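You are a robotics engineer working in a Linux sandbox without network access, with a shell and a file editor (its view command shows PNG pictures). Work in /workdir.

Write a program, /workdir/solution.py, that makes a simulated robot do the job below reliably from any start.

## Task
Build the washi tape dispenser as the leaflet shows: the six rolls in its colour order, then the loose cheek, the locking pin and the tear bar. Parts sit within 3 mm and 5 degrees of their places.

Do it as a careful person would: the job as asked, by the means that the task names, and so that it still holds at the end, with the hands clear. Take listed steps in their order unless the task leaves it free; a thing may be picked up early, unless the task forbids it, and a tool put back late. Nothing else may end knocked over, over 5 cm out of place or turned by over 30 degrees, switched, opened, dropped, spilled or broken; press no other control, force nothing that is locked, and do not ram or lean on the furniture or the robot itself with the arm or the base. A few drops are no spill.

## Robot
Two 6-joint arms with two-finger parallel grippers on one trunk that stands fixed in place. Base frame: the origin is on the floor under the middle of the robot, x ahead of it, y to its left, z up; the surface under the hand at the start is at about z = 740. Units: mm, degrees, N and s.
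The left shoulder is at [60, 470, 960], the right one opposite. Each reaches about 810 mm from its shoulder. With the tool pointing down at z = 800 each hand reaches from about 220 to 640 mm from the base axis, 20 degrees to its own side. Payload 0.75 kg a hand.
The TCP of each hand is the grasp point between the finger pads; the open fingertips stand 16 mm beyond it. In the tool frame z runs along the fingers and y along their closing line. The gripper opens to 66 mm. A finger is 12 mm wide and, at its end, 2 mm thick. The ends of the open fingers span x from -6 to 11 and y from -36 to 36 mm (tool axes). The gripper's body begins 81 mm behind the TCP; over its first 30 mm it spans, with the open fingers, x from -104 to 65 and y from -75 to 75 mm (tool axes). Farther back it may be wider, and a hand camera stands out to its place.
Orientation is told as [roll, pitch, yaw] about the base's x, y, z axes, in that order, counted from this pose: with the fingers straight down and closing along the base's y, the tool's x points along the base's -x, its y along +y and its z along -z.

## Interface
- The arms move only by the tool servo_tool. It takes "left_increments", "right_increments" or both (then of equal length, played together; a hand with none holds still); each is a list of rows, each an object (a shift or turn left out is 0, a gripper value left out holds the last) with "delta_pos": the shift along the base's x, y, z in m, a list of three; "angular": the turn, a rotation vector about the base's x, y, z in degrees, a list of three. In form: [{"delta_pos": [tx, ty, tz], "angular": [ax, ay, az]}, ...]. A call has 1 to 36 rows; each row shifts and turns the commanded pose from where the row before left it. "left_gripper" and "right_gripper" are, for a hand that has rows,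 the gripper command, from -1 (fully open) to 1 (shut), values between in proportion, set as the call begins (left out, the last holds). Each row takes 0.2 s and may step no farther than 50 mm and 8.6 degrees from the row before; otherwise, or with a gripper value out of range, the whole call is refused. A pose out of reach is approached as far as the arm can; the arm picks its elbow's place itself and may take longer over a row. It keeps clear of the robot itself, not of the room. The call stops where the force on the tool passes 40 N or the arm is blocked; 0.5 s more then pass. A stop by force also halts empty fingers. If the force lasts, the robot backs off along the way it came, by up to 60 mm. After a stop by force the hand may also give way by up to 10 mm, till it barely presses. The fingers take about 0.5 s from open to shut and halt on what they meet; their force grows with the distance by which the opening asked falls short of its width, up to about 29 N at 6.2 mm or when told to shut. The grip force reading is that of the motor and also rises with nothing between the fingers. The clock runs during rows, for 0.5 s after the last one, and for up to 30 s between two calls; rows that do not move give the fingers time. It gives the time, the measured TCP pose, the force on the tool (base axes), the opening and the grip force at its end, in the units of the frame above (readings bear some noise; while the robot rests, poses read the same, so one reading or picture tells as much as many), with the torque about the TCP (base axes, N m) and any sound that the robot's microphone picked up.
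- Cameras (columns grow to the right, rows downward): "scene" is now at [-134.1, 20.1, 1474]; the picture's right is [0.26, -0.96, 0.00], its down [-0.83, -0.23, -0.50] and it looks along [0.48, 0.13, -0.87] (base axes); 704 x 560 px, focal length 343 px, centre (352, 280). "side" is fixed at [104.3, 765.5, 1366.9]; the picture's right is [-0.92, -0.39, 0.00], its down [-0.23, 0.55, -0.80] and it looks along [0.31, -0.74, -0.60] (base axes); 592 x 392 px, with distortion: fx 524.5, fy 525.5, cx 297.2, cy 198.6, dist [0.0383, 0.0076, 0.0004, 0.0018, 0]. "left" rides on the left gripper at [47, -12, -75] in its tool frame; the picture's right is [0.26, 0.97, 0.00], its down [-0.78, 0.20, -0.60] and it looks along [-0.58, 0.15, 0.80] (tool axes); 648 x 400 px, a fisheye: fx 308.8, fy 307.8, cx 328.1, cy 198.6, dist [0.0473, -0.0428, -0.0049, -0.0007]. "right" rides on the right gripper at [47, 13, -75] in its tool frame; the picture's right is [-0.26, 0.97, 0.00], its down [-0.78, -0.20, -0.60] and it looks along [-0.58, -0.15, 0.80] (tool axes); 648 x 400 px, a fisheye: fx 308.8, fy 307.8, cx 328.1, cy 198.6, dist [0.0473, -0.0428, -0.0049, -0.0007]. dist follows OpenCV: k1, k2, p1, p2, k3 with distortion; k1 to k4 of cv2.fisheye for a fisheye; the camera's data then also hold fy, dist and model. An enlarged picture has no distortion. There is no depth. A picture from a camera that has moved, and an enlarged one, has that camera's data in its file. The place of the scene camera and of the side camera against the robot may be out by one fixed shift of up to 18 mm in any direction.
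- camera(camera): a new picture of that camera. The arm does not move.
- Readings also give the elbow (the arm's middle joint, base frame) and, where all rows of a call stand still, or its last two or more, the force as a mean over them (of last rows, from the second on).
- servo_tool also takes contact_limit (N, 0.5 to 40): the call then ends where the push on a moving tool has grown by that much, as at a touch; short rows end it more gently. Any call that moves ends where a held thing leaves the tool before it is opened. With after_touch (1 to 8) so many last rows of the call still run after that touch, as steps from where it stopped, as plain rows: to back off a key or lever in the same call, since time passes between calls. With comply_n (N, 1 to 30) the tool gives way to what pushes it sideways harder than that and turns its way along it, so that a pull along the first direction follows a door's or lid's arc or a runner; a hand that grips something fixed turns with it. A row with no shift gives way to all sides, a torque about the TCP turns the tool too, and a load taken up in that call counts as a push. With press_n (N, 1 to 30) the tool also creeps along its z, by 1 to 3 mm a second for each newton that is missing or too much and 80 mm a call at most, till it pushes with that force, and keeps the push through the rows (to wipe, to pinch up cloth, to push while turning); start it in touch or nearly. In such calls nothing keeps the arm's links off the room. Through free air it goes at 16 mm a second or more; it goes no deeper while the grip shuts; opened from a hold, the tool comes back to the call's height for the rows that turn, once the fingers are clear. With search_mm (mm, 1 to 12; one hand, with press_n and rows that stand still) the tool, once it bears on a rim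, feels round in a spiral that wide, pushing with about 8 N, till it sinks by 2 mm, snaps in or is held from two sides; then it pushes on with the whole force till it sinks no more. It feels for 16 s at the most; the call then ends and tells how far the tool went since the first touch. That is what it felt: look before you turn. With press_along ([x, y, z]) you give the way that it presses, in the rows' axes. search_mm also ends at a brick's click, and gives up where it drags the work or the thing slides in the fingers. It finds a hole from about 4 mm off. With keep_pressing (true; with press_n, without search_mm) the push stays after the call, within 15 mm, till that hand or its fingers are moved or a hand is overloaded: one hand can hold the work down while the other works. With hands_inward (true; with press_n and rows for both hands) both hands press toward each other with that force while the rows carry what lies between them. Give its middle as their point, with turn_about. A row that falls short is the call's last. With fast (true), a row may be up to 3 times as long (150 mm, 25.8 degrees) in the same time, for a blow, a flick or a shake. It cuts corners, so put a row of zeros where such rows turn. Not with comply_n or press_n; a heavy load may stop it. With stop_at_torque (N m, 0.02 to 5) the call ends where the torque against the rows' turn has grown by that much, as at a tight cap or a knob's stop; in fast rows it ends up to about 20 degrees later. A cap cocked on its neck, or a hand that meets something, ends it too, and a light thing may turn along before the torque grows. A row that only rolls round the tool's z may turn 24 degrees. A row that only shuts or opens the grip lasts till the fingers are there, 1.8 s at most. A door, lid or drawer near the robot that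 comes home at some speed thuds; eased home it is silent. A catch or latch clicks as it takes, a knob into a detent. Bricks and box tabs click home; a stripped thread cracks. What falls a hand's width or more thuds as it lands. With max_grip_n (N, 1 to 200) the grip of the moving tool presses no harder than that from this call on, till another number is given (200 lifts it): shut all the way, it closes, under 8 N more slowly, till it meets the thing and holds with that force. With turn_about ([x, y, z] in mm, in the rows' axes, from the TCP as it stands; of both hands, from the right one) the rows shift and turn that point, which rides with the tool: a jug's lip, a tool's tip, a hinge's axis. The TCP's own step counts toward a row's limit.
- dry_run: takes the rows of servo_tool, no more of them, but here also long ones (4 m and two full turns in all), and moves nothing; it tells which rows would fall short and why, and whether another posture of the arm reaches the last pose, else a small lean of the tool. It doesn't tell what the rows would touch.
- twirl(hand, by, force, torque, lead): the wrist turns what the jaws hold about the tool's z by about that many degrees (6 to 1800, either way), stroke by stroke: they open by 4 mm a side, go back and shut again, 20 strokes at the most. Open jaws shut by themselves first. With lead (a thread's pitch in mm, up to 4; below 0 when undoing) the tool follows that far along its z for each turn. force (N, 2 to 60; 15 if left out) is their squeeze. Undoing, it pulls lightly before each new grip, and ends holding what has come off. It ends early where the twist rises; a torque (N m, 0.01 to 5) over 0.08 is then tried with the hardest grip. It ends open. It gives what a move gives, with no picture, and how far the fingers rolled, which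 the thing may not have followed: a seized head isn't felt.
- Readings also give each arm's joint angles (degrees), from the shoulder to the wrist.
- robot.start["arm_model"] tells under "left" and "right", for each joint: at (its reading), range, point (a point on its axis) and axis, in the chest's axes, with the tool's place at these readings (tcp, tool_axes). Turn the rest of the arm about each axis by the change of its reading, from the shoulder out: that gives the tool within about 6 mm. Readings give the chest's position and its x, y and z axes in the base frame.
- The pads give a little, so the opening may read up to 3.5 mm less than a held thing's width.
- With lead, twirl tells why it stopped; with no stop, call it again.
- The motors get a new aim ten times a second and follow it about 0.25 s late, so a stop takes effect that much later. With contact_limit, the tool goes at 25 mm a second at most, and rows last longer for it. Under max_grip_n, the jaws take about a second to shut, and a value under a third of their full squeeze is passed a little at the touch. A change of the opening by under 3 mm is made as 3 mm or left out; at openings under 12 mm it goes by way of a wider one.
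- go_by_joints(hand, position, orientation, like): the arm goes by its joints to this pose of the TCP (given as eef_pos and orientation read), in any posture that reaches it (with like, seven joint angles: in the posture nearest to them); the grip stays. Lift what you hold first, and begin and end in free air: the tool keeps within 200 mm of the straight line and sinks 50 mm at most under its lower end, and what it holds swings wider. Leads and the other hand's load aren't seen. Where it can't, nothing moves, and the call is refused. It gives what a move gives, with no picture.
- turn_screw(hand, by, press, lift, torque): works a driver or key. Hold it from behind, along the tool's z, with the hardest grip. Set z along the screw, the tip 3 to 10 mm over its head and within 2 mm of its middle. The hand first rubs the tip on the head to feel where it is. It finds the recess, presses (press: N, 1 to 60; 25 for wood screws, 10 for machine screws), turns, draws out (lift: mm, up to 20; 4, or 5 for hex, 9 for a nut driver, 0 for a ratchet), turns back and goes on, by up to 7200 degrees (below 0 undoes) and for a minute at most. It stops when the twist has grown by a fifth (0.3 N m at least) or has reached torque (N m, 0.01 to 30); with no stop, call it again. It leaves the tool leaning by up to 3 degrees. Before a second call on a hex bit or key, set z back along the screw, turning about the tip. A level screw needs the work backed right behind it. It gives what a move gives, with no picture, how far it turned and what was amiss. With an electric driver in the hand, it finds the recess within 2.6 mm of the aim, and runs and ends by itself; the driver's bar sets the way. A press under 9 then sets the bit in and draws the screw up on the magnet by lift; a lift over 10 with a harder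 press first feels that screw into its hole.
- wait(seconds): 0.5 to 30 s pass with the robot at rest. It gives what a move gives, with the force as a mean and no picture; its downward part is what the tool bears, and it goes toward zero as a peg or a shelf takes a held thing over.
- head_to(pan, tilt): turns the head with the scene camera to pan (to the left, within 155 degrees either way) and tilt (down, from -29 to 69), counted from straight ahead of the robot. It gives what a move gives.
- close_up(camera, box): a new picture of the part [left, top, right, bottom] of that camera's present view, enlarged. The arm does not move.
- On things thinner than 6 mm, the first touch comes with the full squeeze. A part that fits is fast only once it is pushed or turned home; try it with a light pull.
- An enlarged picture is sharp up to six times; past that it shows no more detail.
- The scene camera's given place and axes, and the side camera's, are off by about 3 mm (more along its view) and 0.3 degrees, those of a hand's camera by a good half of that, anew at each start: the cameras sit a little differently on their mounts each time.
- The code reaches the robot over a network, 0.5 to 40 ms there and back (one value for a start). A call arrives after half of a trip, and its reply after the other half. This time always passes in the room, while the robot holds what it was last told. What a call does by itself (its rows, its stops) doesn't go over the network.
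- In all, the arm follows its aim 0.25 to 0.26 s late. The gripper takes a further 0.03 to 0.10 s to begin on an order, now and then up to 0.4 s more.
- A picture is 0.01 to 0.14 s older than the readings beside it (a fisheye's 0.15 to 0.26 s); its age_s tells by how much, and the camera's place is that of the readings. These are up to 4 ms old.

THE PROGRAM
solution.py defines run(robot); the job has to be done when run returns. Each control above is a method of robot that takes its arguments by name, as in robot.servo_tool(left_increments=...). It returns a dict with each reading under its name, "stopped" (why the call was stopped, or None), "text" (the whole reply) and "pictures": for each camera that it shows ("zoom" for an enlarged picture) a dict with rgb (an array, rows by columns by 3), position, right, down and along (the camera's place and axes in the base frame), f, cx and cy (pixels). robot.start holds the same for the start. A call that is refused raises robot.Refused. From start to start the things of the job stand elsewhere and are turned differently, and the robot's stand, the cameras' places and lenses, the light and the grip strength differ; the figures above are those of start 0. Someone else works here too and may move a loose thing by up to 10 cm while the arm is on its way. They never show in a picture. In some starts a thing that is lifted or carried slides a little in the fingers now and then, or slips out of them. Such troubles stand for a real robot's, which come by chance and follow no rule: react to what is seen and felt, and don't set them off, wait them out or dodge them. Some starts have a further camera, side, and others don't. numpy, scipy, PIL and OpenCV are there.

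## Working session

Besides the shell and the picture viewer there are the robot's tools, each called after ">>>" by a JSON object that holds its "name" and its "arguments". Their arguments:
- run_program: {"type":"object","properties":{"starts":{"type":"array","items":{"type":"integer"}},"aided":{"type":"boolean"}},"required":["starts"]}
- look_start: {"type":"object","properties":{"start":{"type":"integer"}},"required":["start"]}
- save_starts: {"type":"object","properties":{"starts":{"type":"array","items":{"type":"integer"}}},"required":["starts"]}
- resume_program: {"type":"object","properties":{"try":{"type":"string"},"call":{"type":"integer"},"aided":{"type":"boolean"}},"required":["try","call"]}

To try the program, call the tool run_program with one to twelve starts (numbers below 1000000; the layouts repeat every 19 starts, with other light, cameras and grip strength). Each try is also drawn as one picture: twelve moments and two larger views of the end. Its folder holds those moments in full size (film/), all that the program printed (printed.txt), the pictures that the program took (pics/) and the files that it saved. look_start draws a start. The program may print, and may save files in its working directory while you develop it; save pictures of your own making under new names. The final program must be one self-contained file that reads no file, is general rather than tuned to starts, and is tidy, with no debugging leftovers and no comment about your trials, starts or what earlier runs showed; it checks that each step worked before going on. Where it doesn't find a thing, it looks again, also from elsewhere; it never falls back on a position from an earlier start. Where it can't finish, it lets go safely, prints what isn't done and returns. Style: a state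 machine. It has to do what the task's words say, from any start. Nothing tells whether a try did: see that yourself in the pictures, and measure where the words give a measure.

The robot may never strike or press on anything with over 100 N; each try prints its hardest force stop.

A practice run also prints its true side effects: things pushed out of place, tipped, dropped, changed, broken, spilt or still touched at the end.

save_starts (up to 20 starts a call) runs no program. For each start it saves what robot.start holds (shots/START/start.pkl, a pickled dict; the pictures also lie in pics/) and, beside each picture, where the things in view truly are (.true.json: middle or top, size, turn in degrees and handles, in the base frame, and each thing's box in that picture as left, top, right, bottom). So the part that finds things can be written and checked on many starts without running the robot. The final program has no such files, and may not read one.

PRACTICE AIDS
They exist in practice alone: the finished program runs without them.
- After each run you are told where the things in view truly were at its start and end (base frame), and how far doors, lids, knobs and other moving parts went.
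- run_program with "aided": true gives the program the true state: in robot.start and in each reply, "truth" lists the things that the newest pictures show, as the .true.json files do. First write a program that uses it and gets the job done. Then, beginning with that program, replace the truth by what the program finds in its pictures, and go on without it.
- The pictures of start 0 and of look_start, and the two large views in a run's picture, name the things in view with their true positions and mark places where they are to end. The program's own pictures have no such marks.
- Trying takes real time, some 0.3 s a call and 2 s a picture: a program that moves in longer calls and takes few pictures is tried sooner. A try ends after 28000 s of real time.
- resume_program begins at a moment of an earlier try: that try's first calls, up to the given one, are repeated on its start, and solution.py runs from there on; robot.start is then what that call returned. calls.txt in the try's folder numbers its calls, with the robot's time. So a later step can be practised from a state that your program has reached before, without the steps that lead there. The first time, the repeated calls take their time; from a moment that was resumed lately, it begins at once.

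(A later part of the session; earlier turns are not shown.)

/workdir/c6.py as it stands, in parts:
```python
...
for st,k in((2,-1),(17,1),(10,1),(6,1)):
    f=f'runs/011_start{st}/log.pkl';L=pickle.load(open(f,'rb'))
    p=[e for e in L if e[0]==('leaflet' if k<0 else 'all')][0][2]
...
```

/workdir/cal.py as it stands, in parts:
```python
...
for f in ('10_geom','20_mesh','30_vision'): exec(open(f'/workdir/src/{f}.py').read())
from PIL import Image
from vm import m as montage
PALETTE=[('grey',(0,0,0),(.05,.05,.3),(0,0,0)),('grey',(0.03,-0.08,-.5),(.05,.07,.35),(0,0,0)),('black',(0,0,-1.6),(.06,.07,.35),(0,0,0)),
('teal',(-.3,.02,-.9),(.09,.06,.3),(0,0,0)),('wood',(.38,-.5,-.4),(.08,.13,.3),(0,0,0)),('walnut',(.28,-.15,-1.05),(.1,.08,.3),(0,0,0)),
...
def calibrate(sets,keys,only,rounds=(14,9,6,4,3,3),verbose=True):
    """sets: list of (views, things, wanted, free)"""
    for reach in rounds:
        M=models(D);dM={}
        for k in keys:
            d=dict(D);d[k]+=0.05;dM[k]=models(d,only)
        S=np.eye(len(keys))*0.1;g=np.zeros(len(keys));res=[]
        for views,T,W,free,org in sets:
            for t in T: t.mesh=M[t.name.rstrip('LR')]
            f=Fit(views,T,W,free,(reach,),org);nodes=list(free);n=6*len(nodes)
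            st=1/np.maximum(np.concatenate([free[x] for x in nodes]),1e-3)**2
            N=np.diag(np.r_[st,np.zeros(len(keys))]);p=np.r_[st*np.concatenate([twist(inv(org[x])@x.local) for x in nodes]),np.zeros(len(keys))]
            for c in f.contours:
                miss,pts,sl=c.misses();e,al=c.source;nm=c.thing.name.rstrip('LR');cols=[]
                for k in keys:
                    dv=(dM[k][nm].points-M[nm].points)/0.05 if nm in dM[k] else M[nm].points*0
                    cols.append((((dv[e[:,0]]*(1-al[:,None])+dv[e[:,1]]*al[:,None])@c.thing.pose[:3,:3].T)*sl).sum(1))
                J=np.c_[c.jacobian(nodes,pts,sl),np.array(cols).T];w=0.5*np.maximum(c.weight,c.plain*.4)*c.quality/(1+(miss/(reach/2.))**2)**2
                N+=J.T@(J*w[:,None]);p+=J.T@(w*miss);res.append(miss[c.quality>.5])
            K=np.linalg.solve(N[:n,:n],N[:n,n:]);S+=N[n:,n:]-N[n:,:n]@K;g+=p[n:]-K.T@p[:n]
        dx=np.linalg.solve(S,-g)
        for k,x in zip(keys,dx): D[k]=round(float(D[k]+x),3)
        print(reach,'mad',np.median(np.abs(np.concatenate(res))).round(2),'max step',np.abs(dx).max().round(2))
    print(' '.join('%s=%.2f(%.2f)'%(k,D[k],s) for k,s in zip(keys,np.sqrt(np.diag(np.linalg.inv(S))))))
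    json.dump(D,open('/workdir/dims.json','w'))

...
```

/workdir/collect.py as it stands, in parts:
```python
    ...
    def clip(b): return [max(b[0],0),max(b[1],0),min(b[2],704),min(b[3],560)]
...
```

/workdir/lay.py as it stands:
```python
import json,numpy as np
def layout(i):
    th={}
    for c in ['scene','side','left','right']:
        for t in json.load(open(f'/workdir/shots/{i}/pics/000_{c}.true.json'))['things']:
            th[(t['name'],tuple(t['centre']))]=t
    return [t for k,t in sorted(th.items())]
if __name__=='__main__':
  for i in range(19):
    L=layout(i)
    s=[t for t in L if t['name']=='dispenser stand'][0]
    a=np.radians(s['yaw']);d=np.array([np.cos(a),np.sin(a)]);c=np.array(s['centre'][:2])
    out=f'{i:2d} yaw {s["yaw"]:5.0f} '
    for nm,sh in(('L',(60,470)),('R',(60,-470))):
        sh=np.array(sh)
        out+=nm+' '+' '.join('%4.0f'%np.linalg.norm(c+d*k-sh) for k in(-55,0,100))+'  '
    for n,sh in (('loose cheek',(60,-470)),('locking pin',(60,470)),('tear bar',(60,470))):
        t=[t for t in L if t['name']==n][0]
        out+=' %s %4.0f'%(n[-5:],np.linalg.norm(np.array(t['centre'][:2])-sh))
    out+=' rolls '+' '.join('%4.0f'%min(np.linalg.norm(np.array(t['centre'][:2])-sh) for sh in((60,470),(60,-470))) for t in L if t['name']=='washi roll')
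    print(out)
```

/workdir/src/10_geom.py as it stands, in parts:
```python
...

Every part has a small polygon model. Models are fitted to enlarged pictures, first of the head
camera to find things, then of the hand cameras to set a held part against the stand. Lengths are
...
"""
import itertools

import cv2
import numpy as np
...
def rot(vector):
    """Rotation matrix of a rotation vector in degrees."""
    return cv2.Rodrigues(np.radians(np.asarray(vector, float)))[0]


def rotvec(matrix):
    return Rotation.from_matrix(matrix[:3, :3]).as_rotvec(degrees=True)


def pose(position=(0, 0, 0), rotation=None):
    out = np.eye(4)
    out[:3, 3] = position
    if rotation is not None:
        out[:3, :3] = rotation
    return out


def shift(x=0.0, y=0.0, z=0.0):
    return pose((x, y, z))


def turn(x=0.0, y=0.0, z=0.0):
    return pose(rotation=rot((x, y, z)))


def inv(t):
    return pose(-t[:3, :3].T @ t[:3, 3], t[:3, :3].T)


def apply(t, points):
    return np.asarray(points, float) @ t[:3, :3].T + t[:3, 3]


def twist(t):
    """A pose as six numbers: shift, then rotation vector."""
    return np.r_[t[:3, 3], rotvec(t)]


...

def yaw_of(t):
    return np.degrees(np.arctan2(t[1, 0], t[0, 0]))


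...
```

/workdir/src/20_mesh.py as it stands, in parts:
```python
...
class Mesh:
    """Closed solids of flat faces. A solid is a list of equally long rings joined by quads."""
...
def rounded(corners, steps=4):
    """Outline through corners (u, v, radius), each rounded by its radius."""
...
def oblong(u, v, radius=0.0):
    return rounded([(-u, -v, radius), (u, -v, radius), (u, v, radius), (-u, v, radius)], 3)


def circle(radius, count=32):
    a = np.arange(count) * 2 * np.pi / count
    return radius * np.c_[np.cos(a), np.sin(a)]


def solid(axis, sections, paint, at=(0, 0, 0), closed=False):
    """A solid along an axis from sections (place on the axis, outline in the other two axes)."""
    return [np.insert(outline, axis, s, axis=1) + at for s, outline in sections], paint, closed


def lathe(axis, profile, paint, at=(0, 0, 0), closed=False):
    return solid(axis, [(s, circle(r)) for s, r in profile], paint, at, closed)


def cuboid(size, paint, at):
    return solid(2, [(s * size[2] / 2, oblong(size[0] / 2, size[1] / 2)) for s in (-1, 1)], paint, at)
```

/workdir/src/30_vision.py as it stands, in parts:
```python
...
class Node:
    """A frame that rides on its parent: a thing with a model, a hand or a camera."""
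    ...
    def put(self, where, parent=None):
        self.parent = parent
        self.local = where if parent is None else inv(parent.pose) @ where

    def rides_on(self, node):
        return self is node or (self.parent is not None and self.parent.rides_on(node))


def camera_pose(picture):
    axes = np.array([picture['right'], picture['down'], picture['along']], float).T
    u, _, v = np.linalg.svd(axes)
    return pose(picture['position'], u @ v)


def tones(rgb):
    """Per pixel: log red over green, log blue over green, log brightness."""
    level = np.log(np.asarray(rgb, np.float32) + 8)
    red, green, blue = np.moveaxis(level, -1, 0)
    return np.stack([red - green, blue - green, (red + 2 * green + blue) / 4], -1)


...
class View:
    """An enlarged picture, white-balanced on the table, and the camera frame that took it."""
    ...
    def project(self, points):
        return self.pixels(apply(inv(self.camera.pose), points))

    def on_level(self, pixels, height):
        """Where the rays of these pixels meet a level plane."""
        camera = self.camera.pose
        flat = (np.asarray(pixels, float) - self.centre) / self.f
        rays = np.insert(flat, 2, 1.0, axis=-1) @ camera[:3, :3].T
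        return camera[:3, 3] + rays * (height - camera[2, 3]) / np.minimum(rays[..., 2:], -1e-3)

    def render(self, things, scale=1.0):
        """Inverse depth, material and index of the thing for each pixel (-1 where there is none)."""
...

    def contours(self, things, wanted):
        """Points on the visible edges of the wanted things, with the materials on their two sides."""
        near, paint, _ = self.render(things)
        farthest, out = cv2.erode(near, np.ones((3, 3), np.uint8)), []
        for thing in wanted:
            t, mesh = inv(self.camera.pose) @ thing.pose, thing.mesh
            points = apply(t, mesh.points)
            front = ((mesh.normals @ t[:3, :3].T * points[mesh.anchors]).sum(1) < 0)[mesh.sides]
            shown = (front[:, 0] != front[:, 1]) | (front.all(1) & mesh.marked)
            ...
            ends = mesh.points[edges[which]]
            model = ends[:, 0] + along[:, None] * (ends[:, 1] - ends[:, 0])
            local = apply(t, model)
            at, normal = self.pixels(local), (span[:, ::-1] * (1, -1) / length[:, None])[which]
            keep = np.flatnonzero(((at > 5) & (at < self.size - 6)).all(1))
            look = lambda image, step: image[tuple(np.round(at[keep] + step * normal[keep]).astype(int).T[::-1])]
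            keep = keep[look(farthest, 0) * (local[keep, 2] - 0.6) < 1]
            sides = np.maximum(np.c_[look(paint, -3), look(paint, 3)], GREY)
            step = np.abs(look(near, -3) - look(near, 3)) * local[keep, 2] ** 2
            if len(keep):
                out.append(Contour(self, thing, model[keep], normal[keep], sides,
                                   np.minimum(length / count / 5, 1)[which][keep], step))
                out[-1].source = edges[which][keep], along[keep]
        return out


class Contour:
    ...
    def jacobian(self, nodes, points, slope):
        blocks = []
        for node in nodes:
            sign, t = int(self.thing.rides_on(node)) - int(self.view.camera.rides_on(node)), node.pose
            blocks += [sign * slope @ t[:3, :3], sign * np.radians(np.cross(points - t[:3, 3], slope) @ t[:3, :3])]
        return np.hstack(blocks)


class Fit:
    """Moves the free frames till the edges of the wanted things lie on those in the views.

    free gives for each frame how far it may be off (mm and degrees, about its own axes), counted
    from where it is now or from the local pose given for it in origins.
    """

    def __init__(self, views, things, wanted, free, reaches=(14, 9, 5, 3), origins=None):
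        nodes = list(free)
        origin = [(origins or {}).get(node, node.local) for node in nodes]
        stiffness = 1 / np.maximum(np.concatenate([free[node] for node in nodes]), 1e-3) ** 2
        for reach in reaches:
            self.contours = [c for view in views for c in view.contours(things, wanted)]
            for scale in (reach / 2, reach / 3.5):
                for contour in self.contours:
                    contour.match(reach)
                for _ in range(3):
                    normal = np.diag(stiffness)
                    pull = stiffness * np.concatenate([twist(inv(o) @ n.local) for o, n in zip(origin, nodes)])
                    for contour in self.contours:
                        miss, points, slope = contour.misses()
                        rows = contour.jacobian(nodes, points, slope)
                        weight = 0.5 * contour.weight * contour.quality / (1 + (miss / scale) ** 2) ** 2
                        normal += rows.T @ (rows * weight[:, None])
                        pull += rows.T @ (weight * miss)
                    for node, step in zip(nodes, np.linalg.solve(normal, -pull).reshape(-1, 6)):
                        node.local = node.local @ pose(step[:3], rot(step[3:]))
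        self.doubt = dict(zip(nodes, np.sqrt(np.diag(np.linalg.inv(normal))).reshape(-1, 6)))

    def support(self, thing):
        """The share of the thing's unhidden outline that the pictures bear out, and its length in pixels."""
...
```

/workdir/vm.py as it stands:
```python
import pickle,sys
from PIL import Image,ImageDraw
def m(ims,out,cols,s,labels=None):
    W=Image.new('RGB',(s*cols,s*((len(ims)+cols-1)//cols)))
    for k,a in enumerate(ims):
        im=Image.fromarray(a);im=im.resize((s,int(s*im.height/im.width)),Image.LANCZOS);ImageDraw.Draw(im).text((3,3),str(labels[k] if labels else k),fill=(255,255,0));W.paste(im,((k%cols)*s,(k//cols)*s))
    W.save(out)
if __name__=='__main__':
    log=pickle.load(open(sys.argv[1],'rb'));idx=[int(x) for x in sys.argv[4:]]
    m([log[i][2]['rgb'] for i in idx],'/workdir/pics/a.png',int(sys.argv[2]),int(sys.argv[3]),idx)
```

View /workdir/pics/a.png

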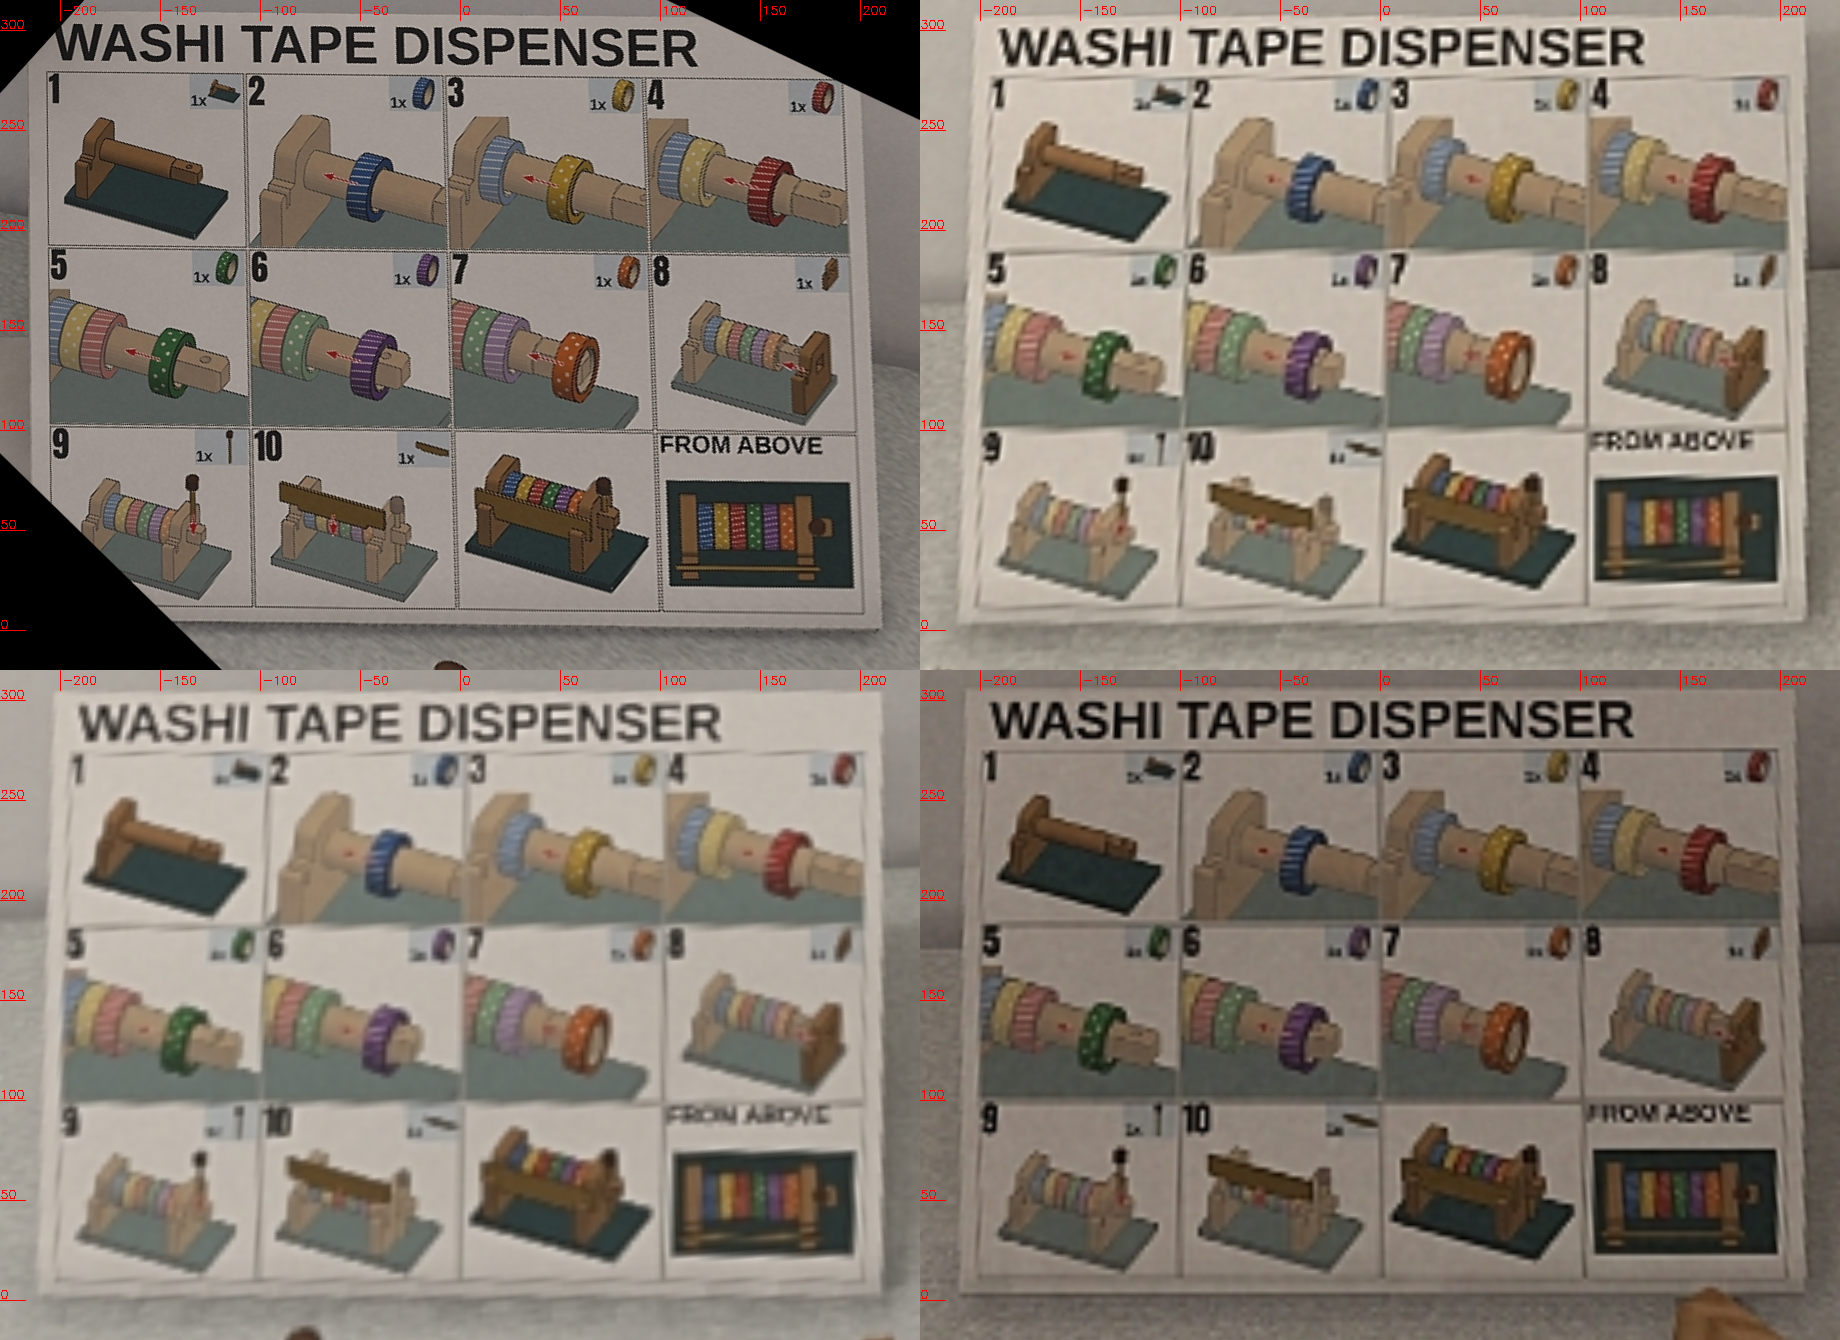

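```bash
cd /workdir && ls runs/011_start2 && tail -5 runs/011_start2/calls.txt | cut -c1-300 && python3 - <<'EOF'
s=open('src/30_vision.py').read()
s=s.replace('''            sign, t = int(self.thing.rides_on(node)) - int(self.view.camera.rides_on(node)), node.pose
            blocks += [sign * slope @ t[:3, :3], sign * np.radians(np.cross(points - t[:3, 3], slope) @ t[:3, :3])]
''','''            sign = int(self.thing.rides_on(node)) - int(self.view.camera.rides_on(node))
            axes = sign * (np.eye(3) if node.parent is None else node.parent.pose[:3, :3])
            blocks += [slope @ axes, np.radians(np.cross(points - node.pose[:3, 3], slope) @ axes)]
''')
s=s.replace("(mm and degrees, about its own axes)","(mm and degrees, in its parent's axes)")
s=s.replace("twist(inv(o) @ n.local) for o, n","change(o, n.local) for o, n")
s=s.replace("node.local = node.local @ pose(step[:3], rot(step[3:]))","node.local = changed(node.local, step)")
s=s.replace('''    def contours(self, things, wanted):''','''    def best_shift(self, things, wanted, limit, scale=0.25):
        """The shift in pixels that best lays the wanted things on their materials, and its gain."""
        _, paint, owner = self.render(things, scale)
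        own = np.isin(owner, [things.index(thing) for thing in wanted])
        pad = int(limit * scale)
        score = np.zeros((2 * pad + 1, 2 * pad + 1), np.float32)
        small = lambda layer: cv2.resize(layer, paint.shape[::-1], interpolation=cv2.INTER_AREA)
        for k in np.unique(paint[own & (paint > BLACK)]):
            proof = (1.6 * small(self.share[k]) + 0.6 * small(self.share[BLACK]) - 0.6) * (own | (paint != k))
            score += cv2.matchTemplate(np.pad(proof, pad), np.float32(own & (paint == k)), cv2.TM_CCORR)
        score -= 0.02 * np.hypot(*np.mgrid[-pad:pad + 1, -pad:pad + 1])
        best = np.unravel_index(score.argmax(), score.shape)
        return (np.array(best[::-1]) - pad) / scale, float(score[best])

    def contours(self, things, wanted):''')
s=s.replace('''            step = np.abs(look(near, -3)''','''            keep, sides = keep[(sides != BLACK).all(1)], sides[(sides != BLACK).all(1)]
            step = np.abs(look(near, -3)''')
open('src/30_vision.py','w').write(s)
s=open('src/10_geom.py').read()
a=s.index("def twist(t):");b=s.index("def yaw_of")
s=s[:a]+'''def change(a, b):
    """The step from one pose to another as six numbers: shift, then rotation vector."""
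    return np.r_[b[:3, 3] - a[:3, 3], rotvec(b[:3, :3] @ a[:3, :3].T)]


def changed(a, step):
    return pose(a[:3, 3] + step[:3], rot(step[3:]) @ a[:3, :3])


def gap(a, b):
    """Distance and angle between two poses."""
    return np.linalg.norm(change(a, b).reshape(2, 3), axis=1)


'''+s[b:]
s=s.replace("import itertools\n","import itertools\nfrom dataclasses import dataclass\n")
open('src/10_geom.py','w').write(s)
s=open('cal.py').read()
s=s.replace("from PIL import Image\n","from PIL import Image\ntwist=lambda t:change(np.eye(4),t)\n").replace("twist(inv(org[x])@x.local)","change(org[x],x.local)")
open('cal.py','w').write(s)
EOF
cat > src/27_parts.py <<'EOF'
# ---------------------------------------------------------------- the things of the job

TABLE = 740.0
# The stand's x runs along the axle from the fixed cheek to the tenon; the slots lie toward -y.
AXLE = shift(0, 7, 56)
ROLL_PLACES = [AXLE @ shift(x, 0, -1.7) for x in -51.8 + 15.71 * np.arange(6)]
CHEEK_PLACE, PIN_PLACE, BAR_PLACE = AXLE @ shift(43), shift(55.2, 7, 12), shift(-12.5, -32, 44)
CHEEK_OUTLINE = rounded([(-50, -44, 0), (30, -44, 0), (30, 28, 11.6), (-24.1, 28, 7.9), (-28, 6, 0), (-36.3, 6, 1.9),
                         (-36.3, -6, 0), (-41.7, -6, 0), (-41.7, 6, 1.9), (-50, 6, 1.9)])
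SHEET = turn(x=62)


@dataclass(eq=False)
class Kind:
    """What is known of a sort of thing.

    blocks: (centre, half size, rounding about x) of the room it takes. lies: how it can rest, above
    the table. period: the turn about the vertical that leaves it alike. wobble: its tilt at rest.
    """
    mesh: Mesh
    blocks: list
    material: int
    lies: list
    period: float = 360.0
    wobble: float = 0.1


def stand_kind():
    at = AXLE[:3, 3]
    plate = [(z, oblong(87.5 - cut, 49 - cut, 3.8 - cut))
             for z, cut in ((0, 3.5), (1.05, 1.05), (3.5, 0), (8.5, 0), (10.95, 1.05), (12, 3.5))]
    mesh = Mesh(solid(2, plate, TEAL), solid(0, [(-76, CHEEK_OUTLINE), (-60, CHEEK_OUTLINE)], WOOD, at),
                lathe(0, [(-60, 13.6), (32, 13.6), (35, 10.6)], WOOD, at),
                solid(0, [(x, oblong(h, h, 0.8)) for x, h in ((35, 9.1), (67.5, 9.1), (70, 6.6))], WOOD, at),
                lathe(2, [(8, 3.65), (9.15, 3.65)], WALNUT, at + (55.2, 0, 0)))
    blocks = [((0, 0, 6), (87.5, 49, 6), 0), ((-68, 9, 48), (8, 28, 36), 8), ((-68, -31, 37), (8, 12, 25), 0),
              ((-12.5, 7, 56), (47.5, 13.5, 13.5), 13.5), ((52.5, 7, 56), (17.5, 9, 9), 0)]
    return Kind(mesh, blocks, TEAL, [shift()])


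def roll_kind(colour):
    paint = MATERIALS.index(colour)
    section = [(-7.5, 15.35), (-7.5, 16.3), (-7.5, 22.2), (7.5, 22.2), (7.5, 16.3), (7.5, 15.35)]
    mesh = Mesh(lathe(0, section, [GREY, paint, paint, paint, GREY, GREY], closed=True))
    lies = [shift(z=27), shift(z=22.2), shift(z=7.5) @ turn(y=-90)]
    return Kind(mesh, [((0, 0, 0), (7.5, 22, 22), 22)], paint, lies, 180, 1.0)


def cheek_kind():
    hole = [(-9.6, -44), (-9.6, -9.6), (-9.6, 9.6), (9.6, 9.6), (9.6, -9.6), (-9.6, -9.6), (-9.6, -44)]
    outline = np.vstack([CHEEK_OUTLINE[:1], hole, CHEEK_OUTLINE[1:]])
    lies = [shift(z=44), shift(z=8) @ turn(y=90), shift(z=8) @ turn(y=-90), shift(z=30) @ turn(x=-90)]
    return Kind(Mesh(solid(0, [(-8, outline), (8, outline)], WOOD)),
                [((0, 2, -8), (8, 28, 36), 8), ((0, -38, -19), (8, 12, 25), 0)], WOOD, lies)


def pin_kind():
    mesh = Mesh(lathe(2, [(0, 0.9), (1.1, 2.2), (3.6, 2.95), (76.5, 2.95)], BRASS),
                lathe(2, [(76.5, 8), (89, 8), (90.2, 7.75), (91.1, 7.1), (91.75, 6.2), (92, 5)], WALNUT))
    return Kind(mesh, [((0, 0, 38), (3, 3, 38), 0), ((0, 0, 84), (8, 8, 8), 0)], BRASS,
                [shift(z=4), shift(z=3) @ turn(y=86.2)], 360, 1.5)


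def bar_kind():
    outline = np.array([(-69, 32), (-69, 6), (-45, 6), (-45, 0), (45, 0), (45, 6), (69, 6), (69, 32)], float)
    return Kind(Mesh(solid(1, [(-2, outline), (2, outline)], BRASS)),
                [((0, 0, 19), (69, 2, 13), 0), ((0, 0, 3), (45, 2, 3), 0)], BRASS,
                [shift(z=20), shift(z=2) @ turn(x=90)], 360, 1.0)


def rest_kind():
    half = np.array([(26, 0), (26, 4.6), (21.5, 4.6), (21.5, 10), (13.4, 10), (13.4, 4.6)])
    outline = np.vstack([half, half[::-1] * (-1, 1)])
    return Kind(Mesh(solid(0, [(-85, outline), (85, outline)], WALNUT)),
                [((0, 0, 2.5), (85, 26, 2.5), 0), ((0, 0, 5), (85, 21.5, 5), 0)], WALNUT, [shift()], 180)


def block_kind():
    return Kind(Mesh(cuboid((195, 44, 26), WALNUT, (0, 0, 13))), [((0, 0, 13), (97.5, 22, 13), 0)], WALNUT,
                [shift()], 180)


def leaflet_kind():
    outline = np.array([(0, 0), (193, 0), (141, 265)], float)
    blocks = [((0, 100 + z * 0.27, z), (210, 95 - z * 0.27 + 5, 10), 0) for z in range(10, 271, 20)]
    return Kind(Mesh(solid(0, [(-210, outline), (210, outline)], GREY)), blocks, GREY, [shift()])


EOF
cat > src/40_world.py <<'EOF'
# ---------------------------------------------------------------- what lies where

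class Trouble(Exception):
    """A step has not worked out."""


class Thing(Node):
    def __init__(self, name, kind):
        super().__init__(name, None, None, kind.mesh)
        self.kind = kind
        points = kind.mesh.points
        self.middle = (points.min(0) + points.max(0)) / 2
        self.radius = np.linalg.norm(points - self.middle, axis=1).max()
        self.cloud = np.vstack([box_points(*block, 9) for block in kind.blocks])

    @property
    def centre(self):
        return apply(self.pose, self.middle)

    def slack(self, far=2.0):
        """How far the thing may be from where it is thought to rest."""
        tilt = self.kind.wobble
        return [far, far, tilt / 2, tilt, tilt, far]

    def distance(self, points, where=None):
        """Distance of points from the thing; below zero inside it."""
        local, out = apply(inv(self.pose if where is None else where), points), np.inf
        for centre, half, rounding in self.kind.blocks:
            q = np.abs(local - centre) - half
            across = np.hypot(*np.maximum(q[:, 1:] + rounding, 0).T) + np.minimum(q[:, 1:].max(1) + rounding, 0) - rounding
            out = np.minimum(out, np.hypot(np.maximum(q[:, 0], 0), np.maximum(across, 0))
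                             + np.minimum(np.maximum(q[:, 0], across), 0))
        return out


def box_points(centre, half, rounding, step):
    """Points on the skin of a box whose edges along x are rounded."""
    grid = np.stack(np.meshgrid(*[np.linspace(-1, 1, int(2 * h / step) + 2) for h in half]), -1).reshape(-1, 3)
    points = grid[np.abs(grid).max(1) == 1] * half
    core = np.clip(points[:, 1:], rounding - np.array(half[1:]), np.array(half[1:]) - rounding)
    out = points[:, 1:] - core
    points[:, 1:] = core + out * np.minimum(1, rounding / (np.linalg.norm(out, axis=1, keepdims=True) + 1e-9))
    return points + centre


def clearance(points, margins, things):
    """The least room that the points have beyond their margins, against the things and the table."""
    least = (points[:, 2] - TABLE - margins).min()
    margins = np.broadcast_to(margins, len(points))
    for thing in things:
        near = np.linalg.norm(points - thing.centre, axis=1) < thing.radius + 40
        if near.any():
            least = min(least, (thing.distance(points[near]) - margins[near]).min())
    return min(least, 30.0)


class Head:
    """The scene camera: finds things anywhere on the table."""

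    def __init__(self, robot, things):
        self.robot, self.things = robot, things
        self.mount = Node('head', shift())
        self.camera = Node('scene', shift(), self.mount)
        self.white, self.whole, self.views, self.wide = None, None, [], None
        self.error = np.zeros(6)

    def aim(self, pan, tilt):
        self.robot.head_to(pan=pan, tilt=tilt)
        picture = self.robot.camera(camera='scene')['pictures']['scene']
        given = camera_pose(picture)
        self.given = pose(given[:3, 3])
        self.mount.local, self.camera.local = changed(self.given, self.error), pose(rotation=given[:3, :3])
        if self.white is None:
            rough = View(picture, self.camera, np.zeros(3))
            table = np.stack(np.meshgrid(np.arange(320, 600, 5), np.arange(-250, 250, 5), [TABLE]), -1).reshape(-1, 3)
            u, v = np.clip(rough.project(table), 0, rough.size - 1).astype(int).T
            self.white = np.median(tones(picture['rgb'][v, u]), 0)
        self.whole = View(picture, self.camera, self.white)
        self.forget()

    def forget(self):
        """Something has moved, so the pictures at hand are stale."""
        self.views, self.wide = [], None

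    def known(self):
        return [thing for thing in self.things if thing.local is not None]

    def enlarged(self, points):
        pixels, size = self.whole.project(points), self.whole.size
        half = np.clip((np.ptp(pixels, axis=0) / size).max(), 1 / 6, 1) * size / 2
        middle = np.clip((pixels.min(0) + pixels.max(0)) / 2, half, size - half)
        box = [int(round(n)) for n in np.r_[middle - half, middle + half]]
        return View(self.robot.close_up(camera='scene', box=box)['pictures']['zoom'], self.camera, self.white)

    def overview(self):
        if self.wide is None:
            self.wide = self.enlarged([(200, 520, TABLE), (200, -520, TABLE), (900, 0, 1050)])
        return self.wide

    def view_of(self, point, radius):
        """An enlarged picture that holds this ball."""
        ball = point + radius * np.vstack([np.eye(3), -np.eye(3)])
        for view in self.views:
            pixels = view.project(ball)
            if (pixels > 0).all() and (pixels < view.size).all():
                return view
        self.views.append(self.enlarged(point + (ball - point) * 1.15))
        return self.views[-1]

    def sightings(self, thing):
        """Spots on the table where unexplained patches of the thing's material show, best first."""
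        view, material = self.overview(), thing.kind.material
        others = [other for other in self.known() if other is not thing]
        _, paint, owner = view.render(others)
        sheet = np.isin(owner, [k for k, other in enumerate(others) if other.name == 'leaflet'])
        told = cv2.dilate(np.uint8((paint == material) | sheet), np.ones((5, 5), np.uint8))
        patch = cv2.morphologyEx(np.uint8((view.share[material] > 0.4) & (told == 0)), cv2.MORPH_CLOSE, np.ones((3, 3), np.uint8))
        _, _, stats, centres = cv2.connectedComponentsWithStats(patch)
        height = apply(thing.kind.lies[0], thing.middle)[2]
        spots, found = view.on_level(centres[1:], TABLE + height), []
        plain = cv2.blur(view.share[GREY], (61, 61))
        for spot, pixel, area in zip(spots, centres[1:].astype(int), stats[1:, cv2.CC_STAT_AREA]):
            size = area * (np.linalg.norm(spot - self.camera.pose[:3, 3]) / view.f / thing.radius) ** 2
            if area >= 6 and 120 < spot[0] < 950 and abs(spot[1]) < 750:
                found.append((abs(np.log(size / 0.8)) - 3 * plain[pixel[1], pixel[0]], spot))
        return [spot for _, spot in sorted(found, key=lambda item: item[0])]

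    def guesses(self, thing, view, spot, lies, limit):
        """The likeliest resting poses near a spot, by the match of outline and materials."""
        things, found = [other for other in self.known() if other is not thing] + [thing], []
        for lie in lies:
            round_ = np.ptp(apply(lie, thing.mesh.points), axis=0)
            period = 1 if abs(round_[0] - round_[1]) < 1 else thing.kind.period
            for yaw in np.arange(0, period, 15 if thing.radius < 60 else 10):
                where = shift(z=TABLE) @ turn(z=yaw) @ lie
                centre = apply(where, thing.middle)
                where[:2, 3] += (view.on_level(view.project(spot), centre[2]) - centre)[:2]
                thing.put(where)
                step, gain = view.best_shift(things, [thing], limit)
                found.append((gain, pose(view.on_level(view.project(thing.centre) + step, centre[2]) - thing.centre) @ where))
        return [where for gain, where in sorted(found, key=lambda item: -item[0])[:4] if gain > 0]

    def settle(self, thing, view, far=6.0, reaches=(18, 10, 5, 3)):
        """Fits one loose thing; tells how well and over what length its outline is borne out."""
        wanted = [other for other in self.known() if other.rides_on(thing)]
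        return Fit([view], self.known(), wanted, {thing: thing.slack(far)}, reaches).support(thing)

    def find(self, thing):
        """Looks for a loose thing where it last was, then all over the table."""
        before = thing.local
        if before is not None and thing.parent is None:
            share, length = self.settle(thing, self.view_of(thing.centre, thing.radius + 15), 2.0, (8, 5, 3))
            if share > 0.7 and length > 80:
                return True
        thing.put(None)
        spots = self.sightings(thing)[:5]
        for lies, spot in itertools.product((thing.kind.lies[:1], thing.kind.lies), spots):
            view, tried = self.view_of(spot, thing.radius + 30), []
            for where in self.guesses(thing, view, spot, lies, 110):
                thing.put(where)
                share, length = self.settle(thing, view)
                tried.append((share * length ** 0.3, share, length, thing.local))
            if tried:
                _, share, length, where = max(tried, key=lambda item: item[0])
                if share > 0.7 and length > 80:
                    thing.put(where)
                    return True
        thing.put(None)
        return False

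    def level(self):
        """Sets the camera's height and tilt by the known sizes of all that rests on the table."""
        loose = [thing for thing in self.known() if thing.name != 'leaflet']
        free = {self.mount: [0, 0, 12, 0.3, 0.3, 0], **{thing: thing.slack(20) for thing in loose}}
        Fit(self.views, self.known(), loose, free, (9, 5, 3, 3), {self.mount: self.given})
        self.error = change(self.given, self.mount.local)

    def free_table(self, points):
        """Which of these points on the table plane do lie on the table."""
        view = self.overview()
        covered = cv2.dilate(np.uint8(view.render(self.known())[2] >= 0), np.ones((13, 13), np.uint8))
        bare = cv2.erode(np.uint8(cv2.blur(view.share[GREY], (3, 3)) > 0.5) | covered, np.ones((5, 5), np.uint8))
        u, v = np.moveaxis(np.clip(view.project(points), 0, view.size - 1).astype(int), -1, 0)
        return bare[v, u] > 0


class Leaflet:
    """The sheet on its easel: a title over four by three panels, of which 2 to 7 each add a roll."""

    CORNERS = np.array([(x, y) for y in (273, 186, 99) for x in (-200, -100, 0, 100)], float)
    INK = np.vstack([[(x, 288) for x in range(-180, 121, 30)], CORNERS[1:7] + (64, -54), CORNERS[1:7] + (88, -9),
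                     [(-175, 213), (-150, 206), (-125, 206), (20, 44), (45, 54), (50, 35), (75, 31)],
                     [(x, y) for x in (112, 150, 190) for y in (28, 69)]])
    PAPER = np.vstack([CORNERS[:11] + (50, -9), CORNERS[:11] + (32, -7), CORNERS[[0, 7, 8, 9, 10]] + (14, -81),
                       CORNERS[:8] + (90, -30), [(150, 288), (175, 288), (125, 15), (175, 15), (182, 83)]])

    def __init__(self, head, thing):
        self.head, self.thing = head, thing

    @staticmethod
    def on_sheet(points):
        return apply(SHEET, np.insert(np.asarray(points, float), 2, 0, axis=-1))

    def contrast(self, view, guesses, blur):
        """For each (x, y, yaw): how much darker the picture is at the sheet's ink than at its paper."""
        shade = cv2.GaussianBlur(view.tone[..., 2], (0, 0), blur * view.f / 1000).clip(-1.0, 0.0)
        marks, out = self.on_sheet(np.vstack([self.INK, self.PAPER])), np.zeros(len(guesses))
        for yaw in np.unique(guesses[:, 2]):
            rows = guesses[:, 2] == yaw
            points = apply(turn(z=yaw), marks) + np.insert(guesses[rows, :2], 2, TABLE, axis=1)[:, None]
            seen = cv2.remap(shade, np.float32(view.project(points)), None, cv2.INTER_LINEAR, None, cv2.BORDER_CONSTANT, -0.4)
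            ink, paper = seen[:, :len(self.INK)], seen[:, len(self.INK):]
            out[rows] = paper.mean(1) - ink.mean(1) - paper.std(1) / 2
        return out

    def search(self, view, around, spans, steps, blur):
        axes = [middle + np.arange(-span, span + 0.1, step) for middle, span, step in zip(around, spans, steps)]
        guesses = np.stack(np.meshgrid(*axes), -1).reshape(-1, 3)
        scores = self.contrast(view, guesses, blur)
        return guesses[scores.argmax()], scores.max()

    def find(self):
        view = self.head.overview()
        best, _ = self.search(view, (620, 50, -90), (280, 500, 80), (8, 8, 5), 5)
        best, score = self.search(view, best, (12, 12, 6), (2, 2, 1), 2)
        self.thing.put(shift(best[0], best[1], TABLE) @ turn(z=best[2]) if score > 0.3 else None)
        return score > 0.3

    def read(self):
        """The rolls' colours in the order of the panels, or None where they can't be told."""
        where = self.thing.pose
        view = self.head.enlarged(apply(where, self.on_sheet([(x, y) for x in (-220, 220) for y in (-10, 310)])))
        best, _ = self.search(view, (where[0, 3], where[1, 3], yaw_of(where)), (10, 10, 3), (1, 1, 0.5), 2)
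        self.thing.put(shift(best[0], best[1], TABLE) @ turn(z=best[2]))
        patches = [np.mgrid[78:99, -20:1].reshape(2, -1).T, np.mgrid[55:76, -70:-38].reshape(2, -1).T]
        votes = []
        for corner in self.CORNERS[1:7]:
            pixels = view.project(apply(self.thing.pose, self.on_sheet(corner + np.vstack(patches))))
            u, v = np.clip(pixels, 0, view.size - 1).astype(int).T
            votes.append(view.share[-len(COLOURS):, v, u].mean(1))
        order = [COLOURS[k] for k in np.argmax(votes, 1)]
        return order if len(set(order)) == len(COLOURS) and np.max(votes, 1).min() > 0.03 else None


EOF
cat > load.py <<'EOF'
import glob,pickle,time,sys
for f in sorted(glob.glob('/workdir/src/[1-8]*.py')): exec(compile(open(f).read(),f,'exec'))
from PIL import Image
from vm import m as montage
np.set_printoptions(linewidth=200,suppress=True,precision=2)
def overlay(v,things,wanted=None,s=1):
    im=cv2.resize(v.rgb,None,fx=s,fy=s,interpolation=cv2.INTER_CUBIC)
    for c in v.contours(things,wanted or things):
        for p,pl in zip(v.project(apply(c.thing.pose,c.model)),c.plain): cv2.circle(im,tuple(np.round(((p+.5)*s-.5)*8).astype(int).tolist()),7,(0,255,255) if pl else(255,0,255),-1,cv2.LINE_AA,3)
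    return im
EOF
cat > s1.py <<'EOF'
from load import *
from lay import layout
class Fake:
    def __init__(s,L): s.L=L;s.n=0
    def head_to(s,**k): pass
    def camera(s,camera): return {'pictures':{'scene':s.L[0][2]}}
    def close_up(s,camera,box):
        s.n+=1;p=s.L[0][2];k=704/(box[2]-box[0]);o=dict(p,f=p['f']*k,cx=(p['cx']-box[0])*k,cy=(p['cy']-box[1])*k);im=np.zeros((560,704,3),np.uint8)
        for e in sorted([e for e in s.L if e[1]=='scene'],key=lambda e:e[2]['f']):
            q=e[2];r=o['f']/q['f'];A=np.float32([[r,0,o['cx']-.5-r*(q['cx']-.5)],[0,r,o['cy']-.5-r*(q['cy']-.5)]])
            src=q['rgb'] if r>.8 else cv2.GaussianBlur(q['rgb'],(0,0),.4/r)
            m=cv2.warpAffine(np.ones((560,704),np.uint8),A,(704,560),flags=cv2.INTER_NEAREST)>0;w=cv2.warpAffine(src,A,(704,560),flags=cv2.INTER_CUBIC,borderMode=cv2.BORDER_REPLICATE)
            if im.any(): w=np.uint8(np.clip(w*(im[m].mean(0)/w[m].mean(0) if m.any() else 1),0,255))
            im[m]=w[m]
        return {'pictures':{'zoom':dict(o,rgb=im)}}
ims=[]
for st in map(int,sys.argv[1:]):
    R=Fake(pickle.load(open(f'runs/011_start{st}/log.pkl','rb')));t0=time.time()
    T=[Thing('stand',stand_kind())]+[Thing(c,roll_kind(c)) for c in COLOURS]+[Thing('block',block_kind()),Thing('pin',pin_kind()),Thing('bar',bar_kind()),Thing('rest',rest_kind()),Thing('rest',rest_kind()),Thing('cheek',cheek_kind())]
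    lf=Thing('leaflet',leaflet_kind());H=Head(R,T+[lf]);H.aim(0,52);Lf=Leaflet(H,lf);ok=Lf.find();miss=[]
    for t in T:
        if not H.find(t): miss.append(t.name)
        elif t.name=='stand': H.level()
    H.level()
    tr=np.array([t['centre'] for t in layout(st)]);err=np.array([min((t.centre-c for c in tr),key=np.linalg.norm) for t in T if t.local is not None])
    print(st,ok,Lf.read() if ok else 0,miss,H.error,'err',np.median(err,0),np.abs(err-np.median(err,0)).max(0),R.n,round(time.time()-t0))
    ims.append(overlay(H.overview(),H.known()))
montage(ims,'pics/a.png',3,660)
EOF
python3 s1.py 2 4 6 7 8 10 11 13 14 15 16 17
```

```text
calls.txt
film
film.png
log.pkl
pics
printed.txt
solution.py
44 92.7 s servo_tool
45 92.7 s close_up
46 93.8 s servo_tool
47 100.4 s servo_tool
48 101.9 s servo_tool
2 True ['blue', 'yellow', 'red', 'green', 'purple', 'orange'] [] [ 0.   -0.   -5.44  0.03  0.12  0.  ] err [ 0.86 -0.21  0.  ] [16.62  4.17  0.17] 10 14
4 True ['blue', 'yellow', 'red', 'green', 'purple', 'orange'] ['block'] [-0.   -0.   -5.81 -0.15  0.24 -0.  ] err [ 2.12 -0.49  0.01] [38.92 10.71 35.3 ] 10 19
6 True ['blue', 'yellow', 'red', 'green', 'purple', 'orange'] [] [-0.   -0.   -2.88 -0.06  0.01  0.  ] err [-2.36  1.91  0.  ] [1.01 2.41 0.06] 9 12
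7 True ['blue', 'yellow', 'red', 'green', 'purple', 'orange'] ['block', 'bar'] [-0.    0.   -6.05 -0.04 -0.12  0.  ] err [ 1.24  3.55 -0.  ] [1.62 1.81 0.07] 12 18
8 True ['blue', 'yellow', 'red', 'green', 'purple', 'orange'] [] [ -0.     0.   -11.16  -0.05  -0.46   0.  ] err [ 3.87  0.03 -0.  ] [0.83 1.33 0.08] 8 10
10 True ['blue', 'yellow', 'red', 'green', 'purple', 'orange'] ['stand', 'block', 'bar'] [  0.    -0.   -14.39   0.23  -0.34  -0.  ] err [5.8  2.37 0.  ] [1.51 1.48 0.05] 8 16
11 True ['blue', 'yellow', 'red', 'green', 'purple', 'orange'] ['block', 'bar', 'rest'] [ 0.   -0.   -0.38  0.01  0.12 -0.  ] err [ 0.94  4.78 -0.  ] [0.7  1.86 0.12] 12 20
13 True ['blue', 'yellow', 'red', 'green', 'purple', 'orange'] ['stand', 'block', 'rest'] [  0.     0.   -17.62  -0.16  -0.37  -0.  ] err [9.3  5.84 0.02] [42.52 18.58 35.65] 13 16
14 True ['blue', 'yellow', 'red', 'green', 'purple', 'orange'] ['red'] [ 0.   -0.   -2.98  0.07 -0.08 -0.  ] err [-0.12  2.97  0.01] [ 1.25  2.59 22.01] 13 12
15 True ['blue', 'yellow', 'red', 'green', 'purple', 'orange'] ['block', 'bar'] [-0.    0.   -9.24  0.22 -0.1  -0.  ] err [3.76 2.63 0.  ] [0.78 1.63 0.06] 10 14
16 True ['blue', 'yellow', 'red', 'green', 'purple', 'orange'] ['block', 'bar'] [-0.    0.   -3.71 -0.27  0.03 -0.  ] err [10.19  3.62  0.  ] [0.81 1.8  0.04] 10 14
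17 True ['blue', 'yellow', 'red', 'green', 'purple', 'orange'] ['stand', 'block'] [  0.     0.   -18.26  -0.05  -0.06  -0.  ] err [-2.71  3.5   0.  ] [4.17 2.61 0.26] 11 15
```

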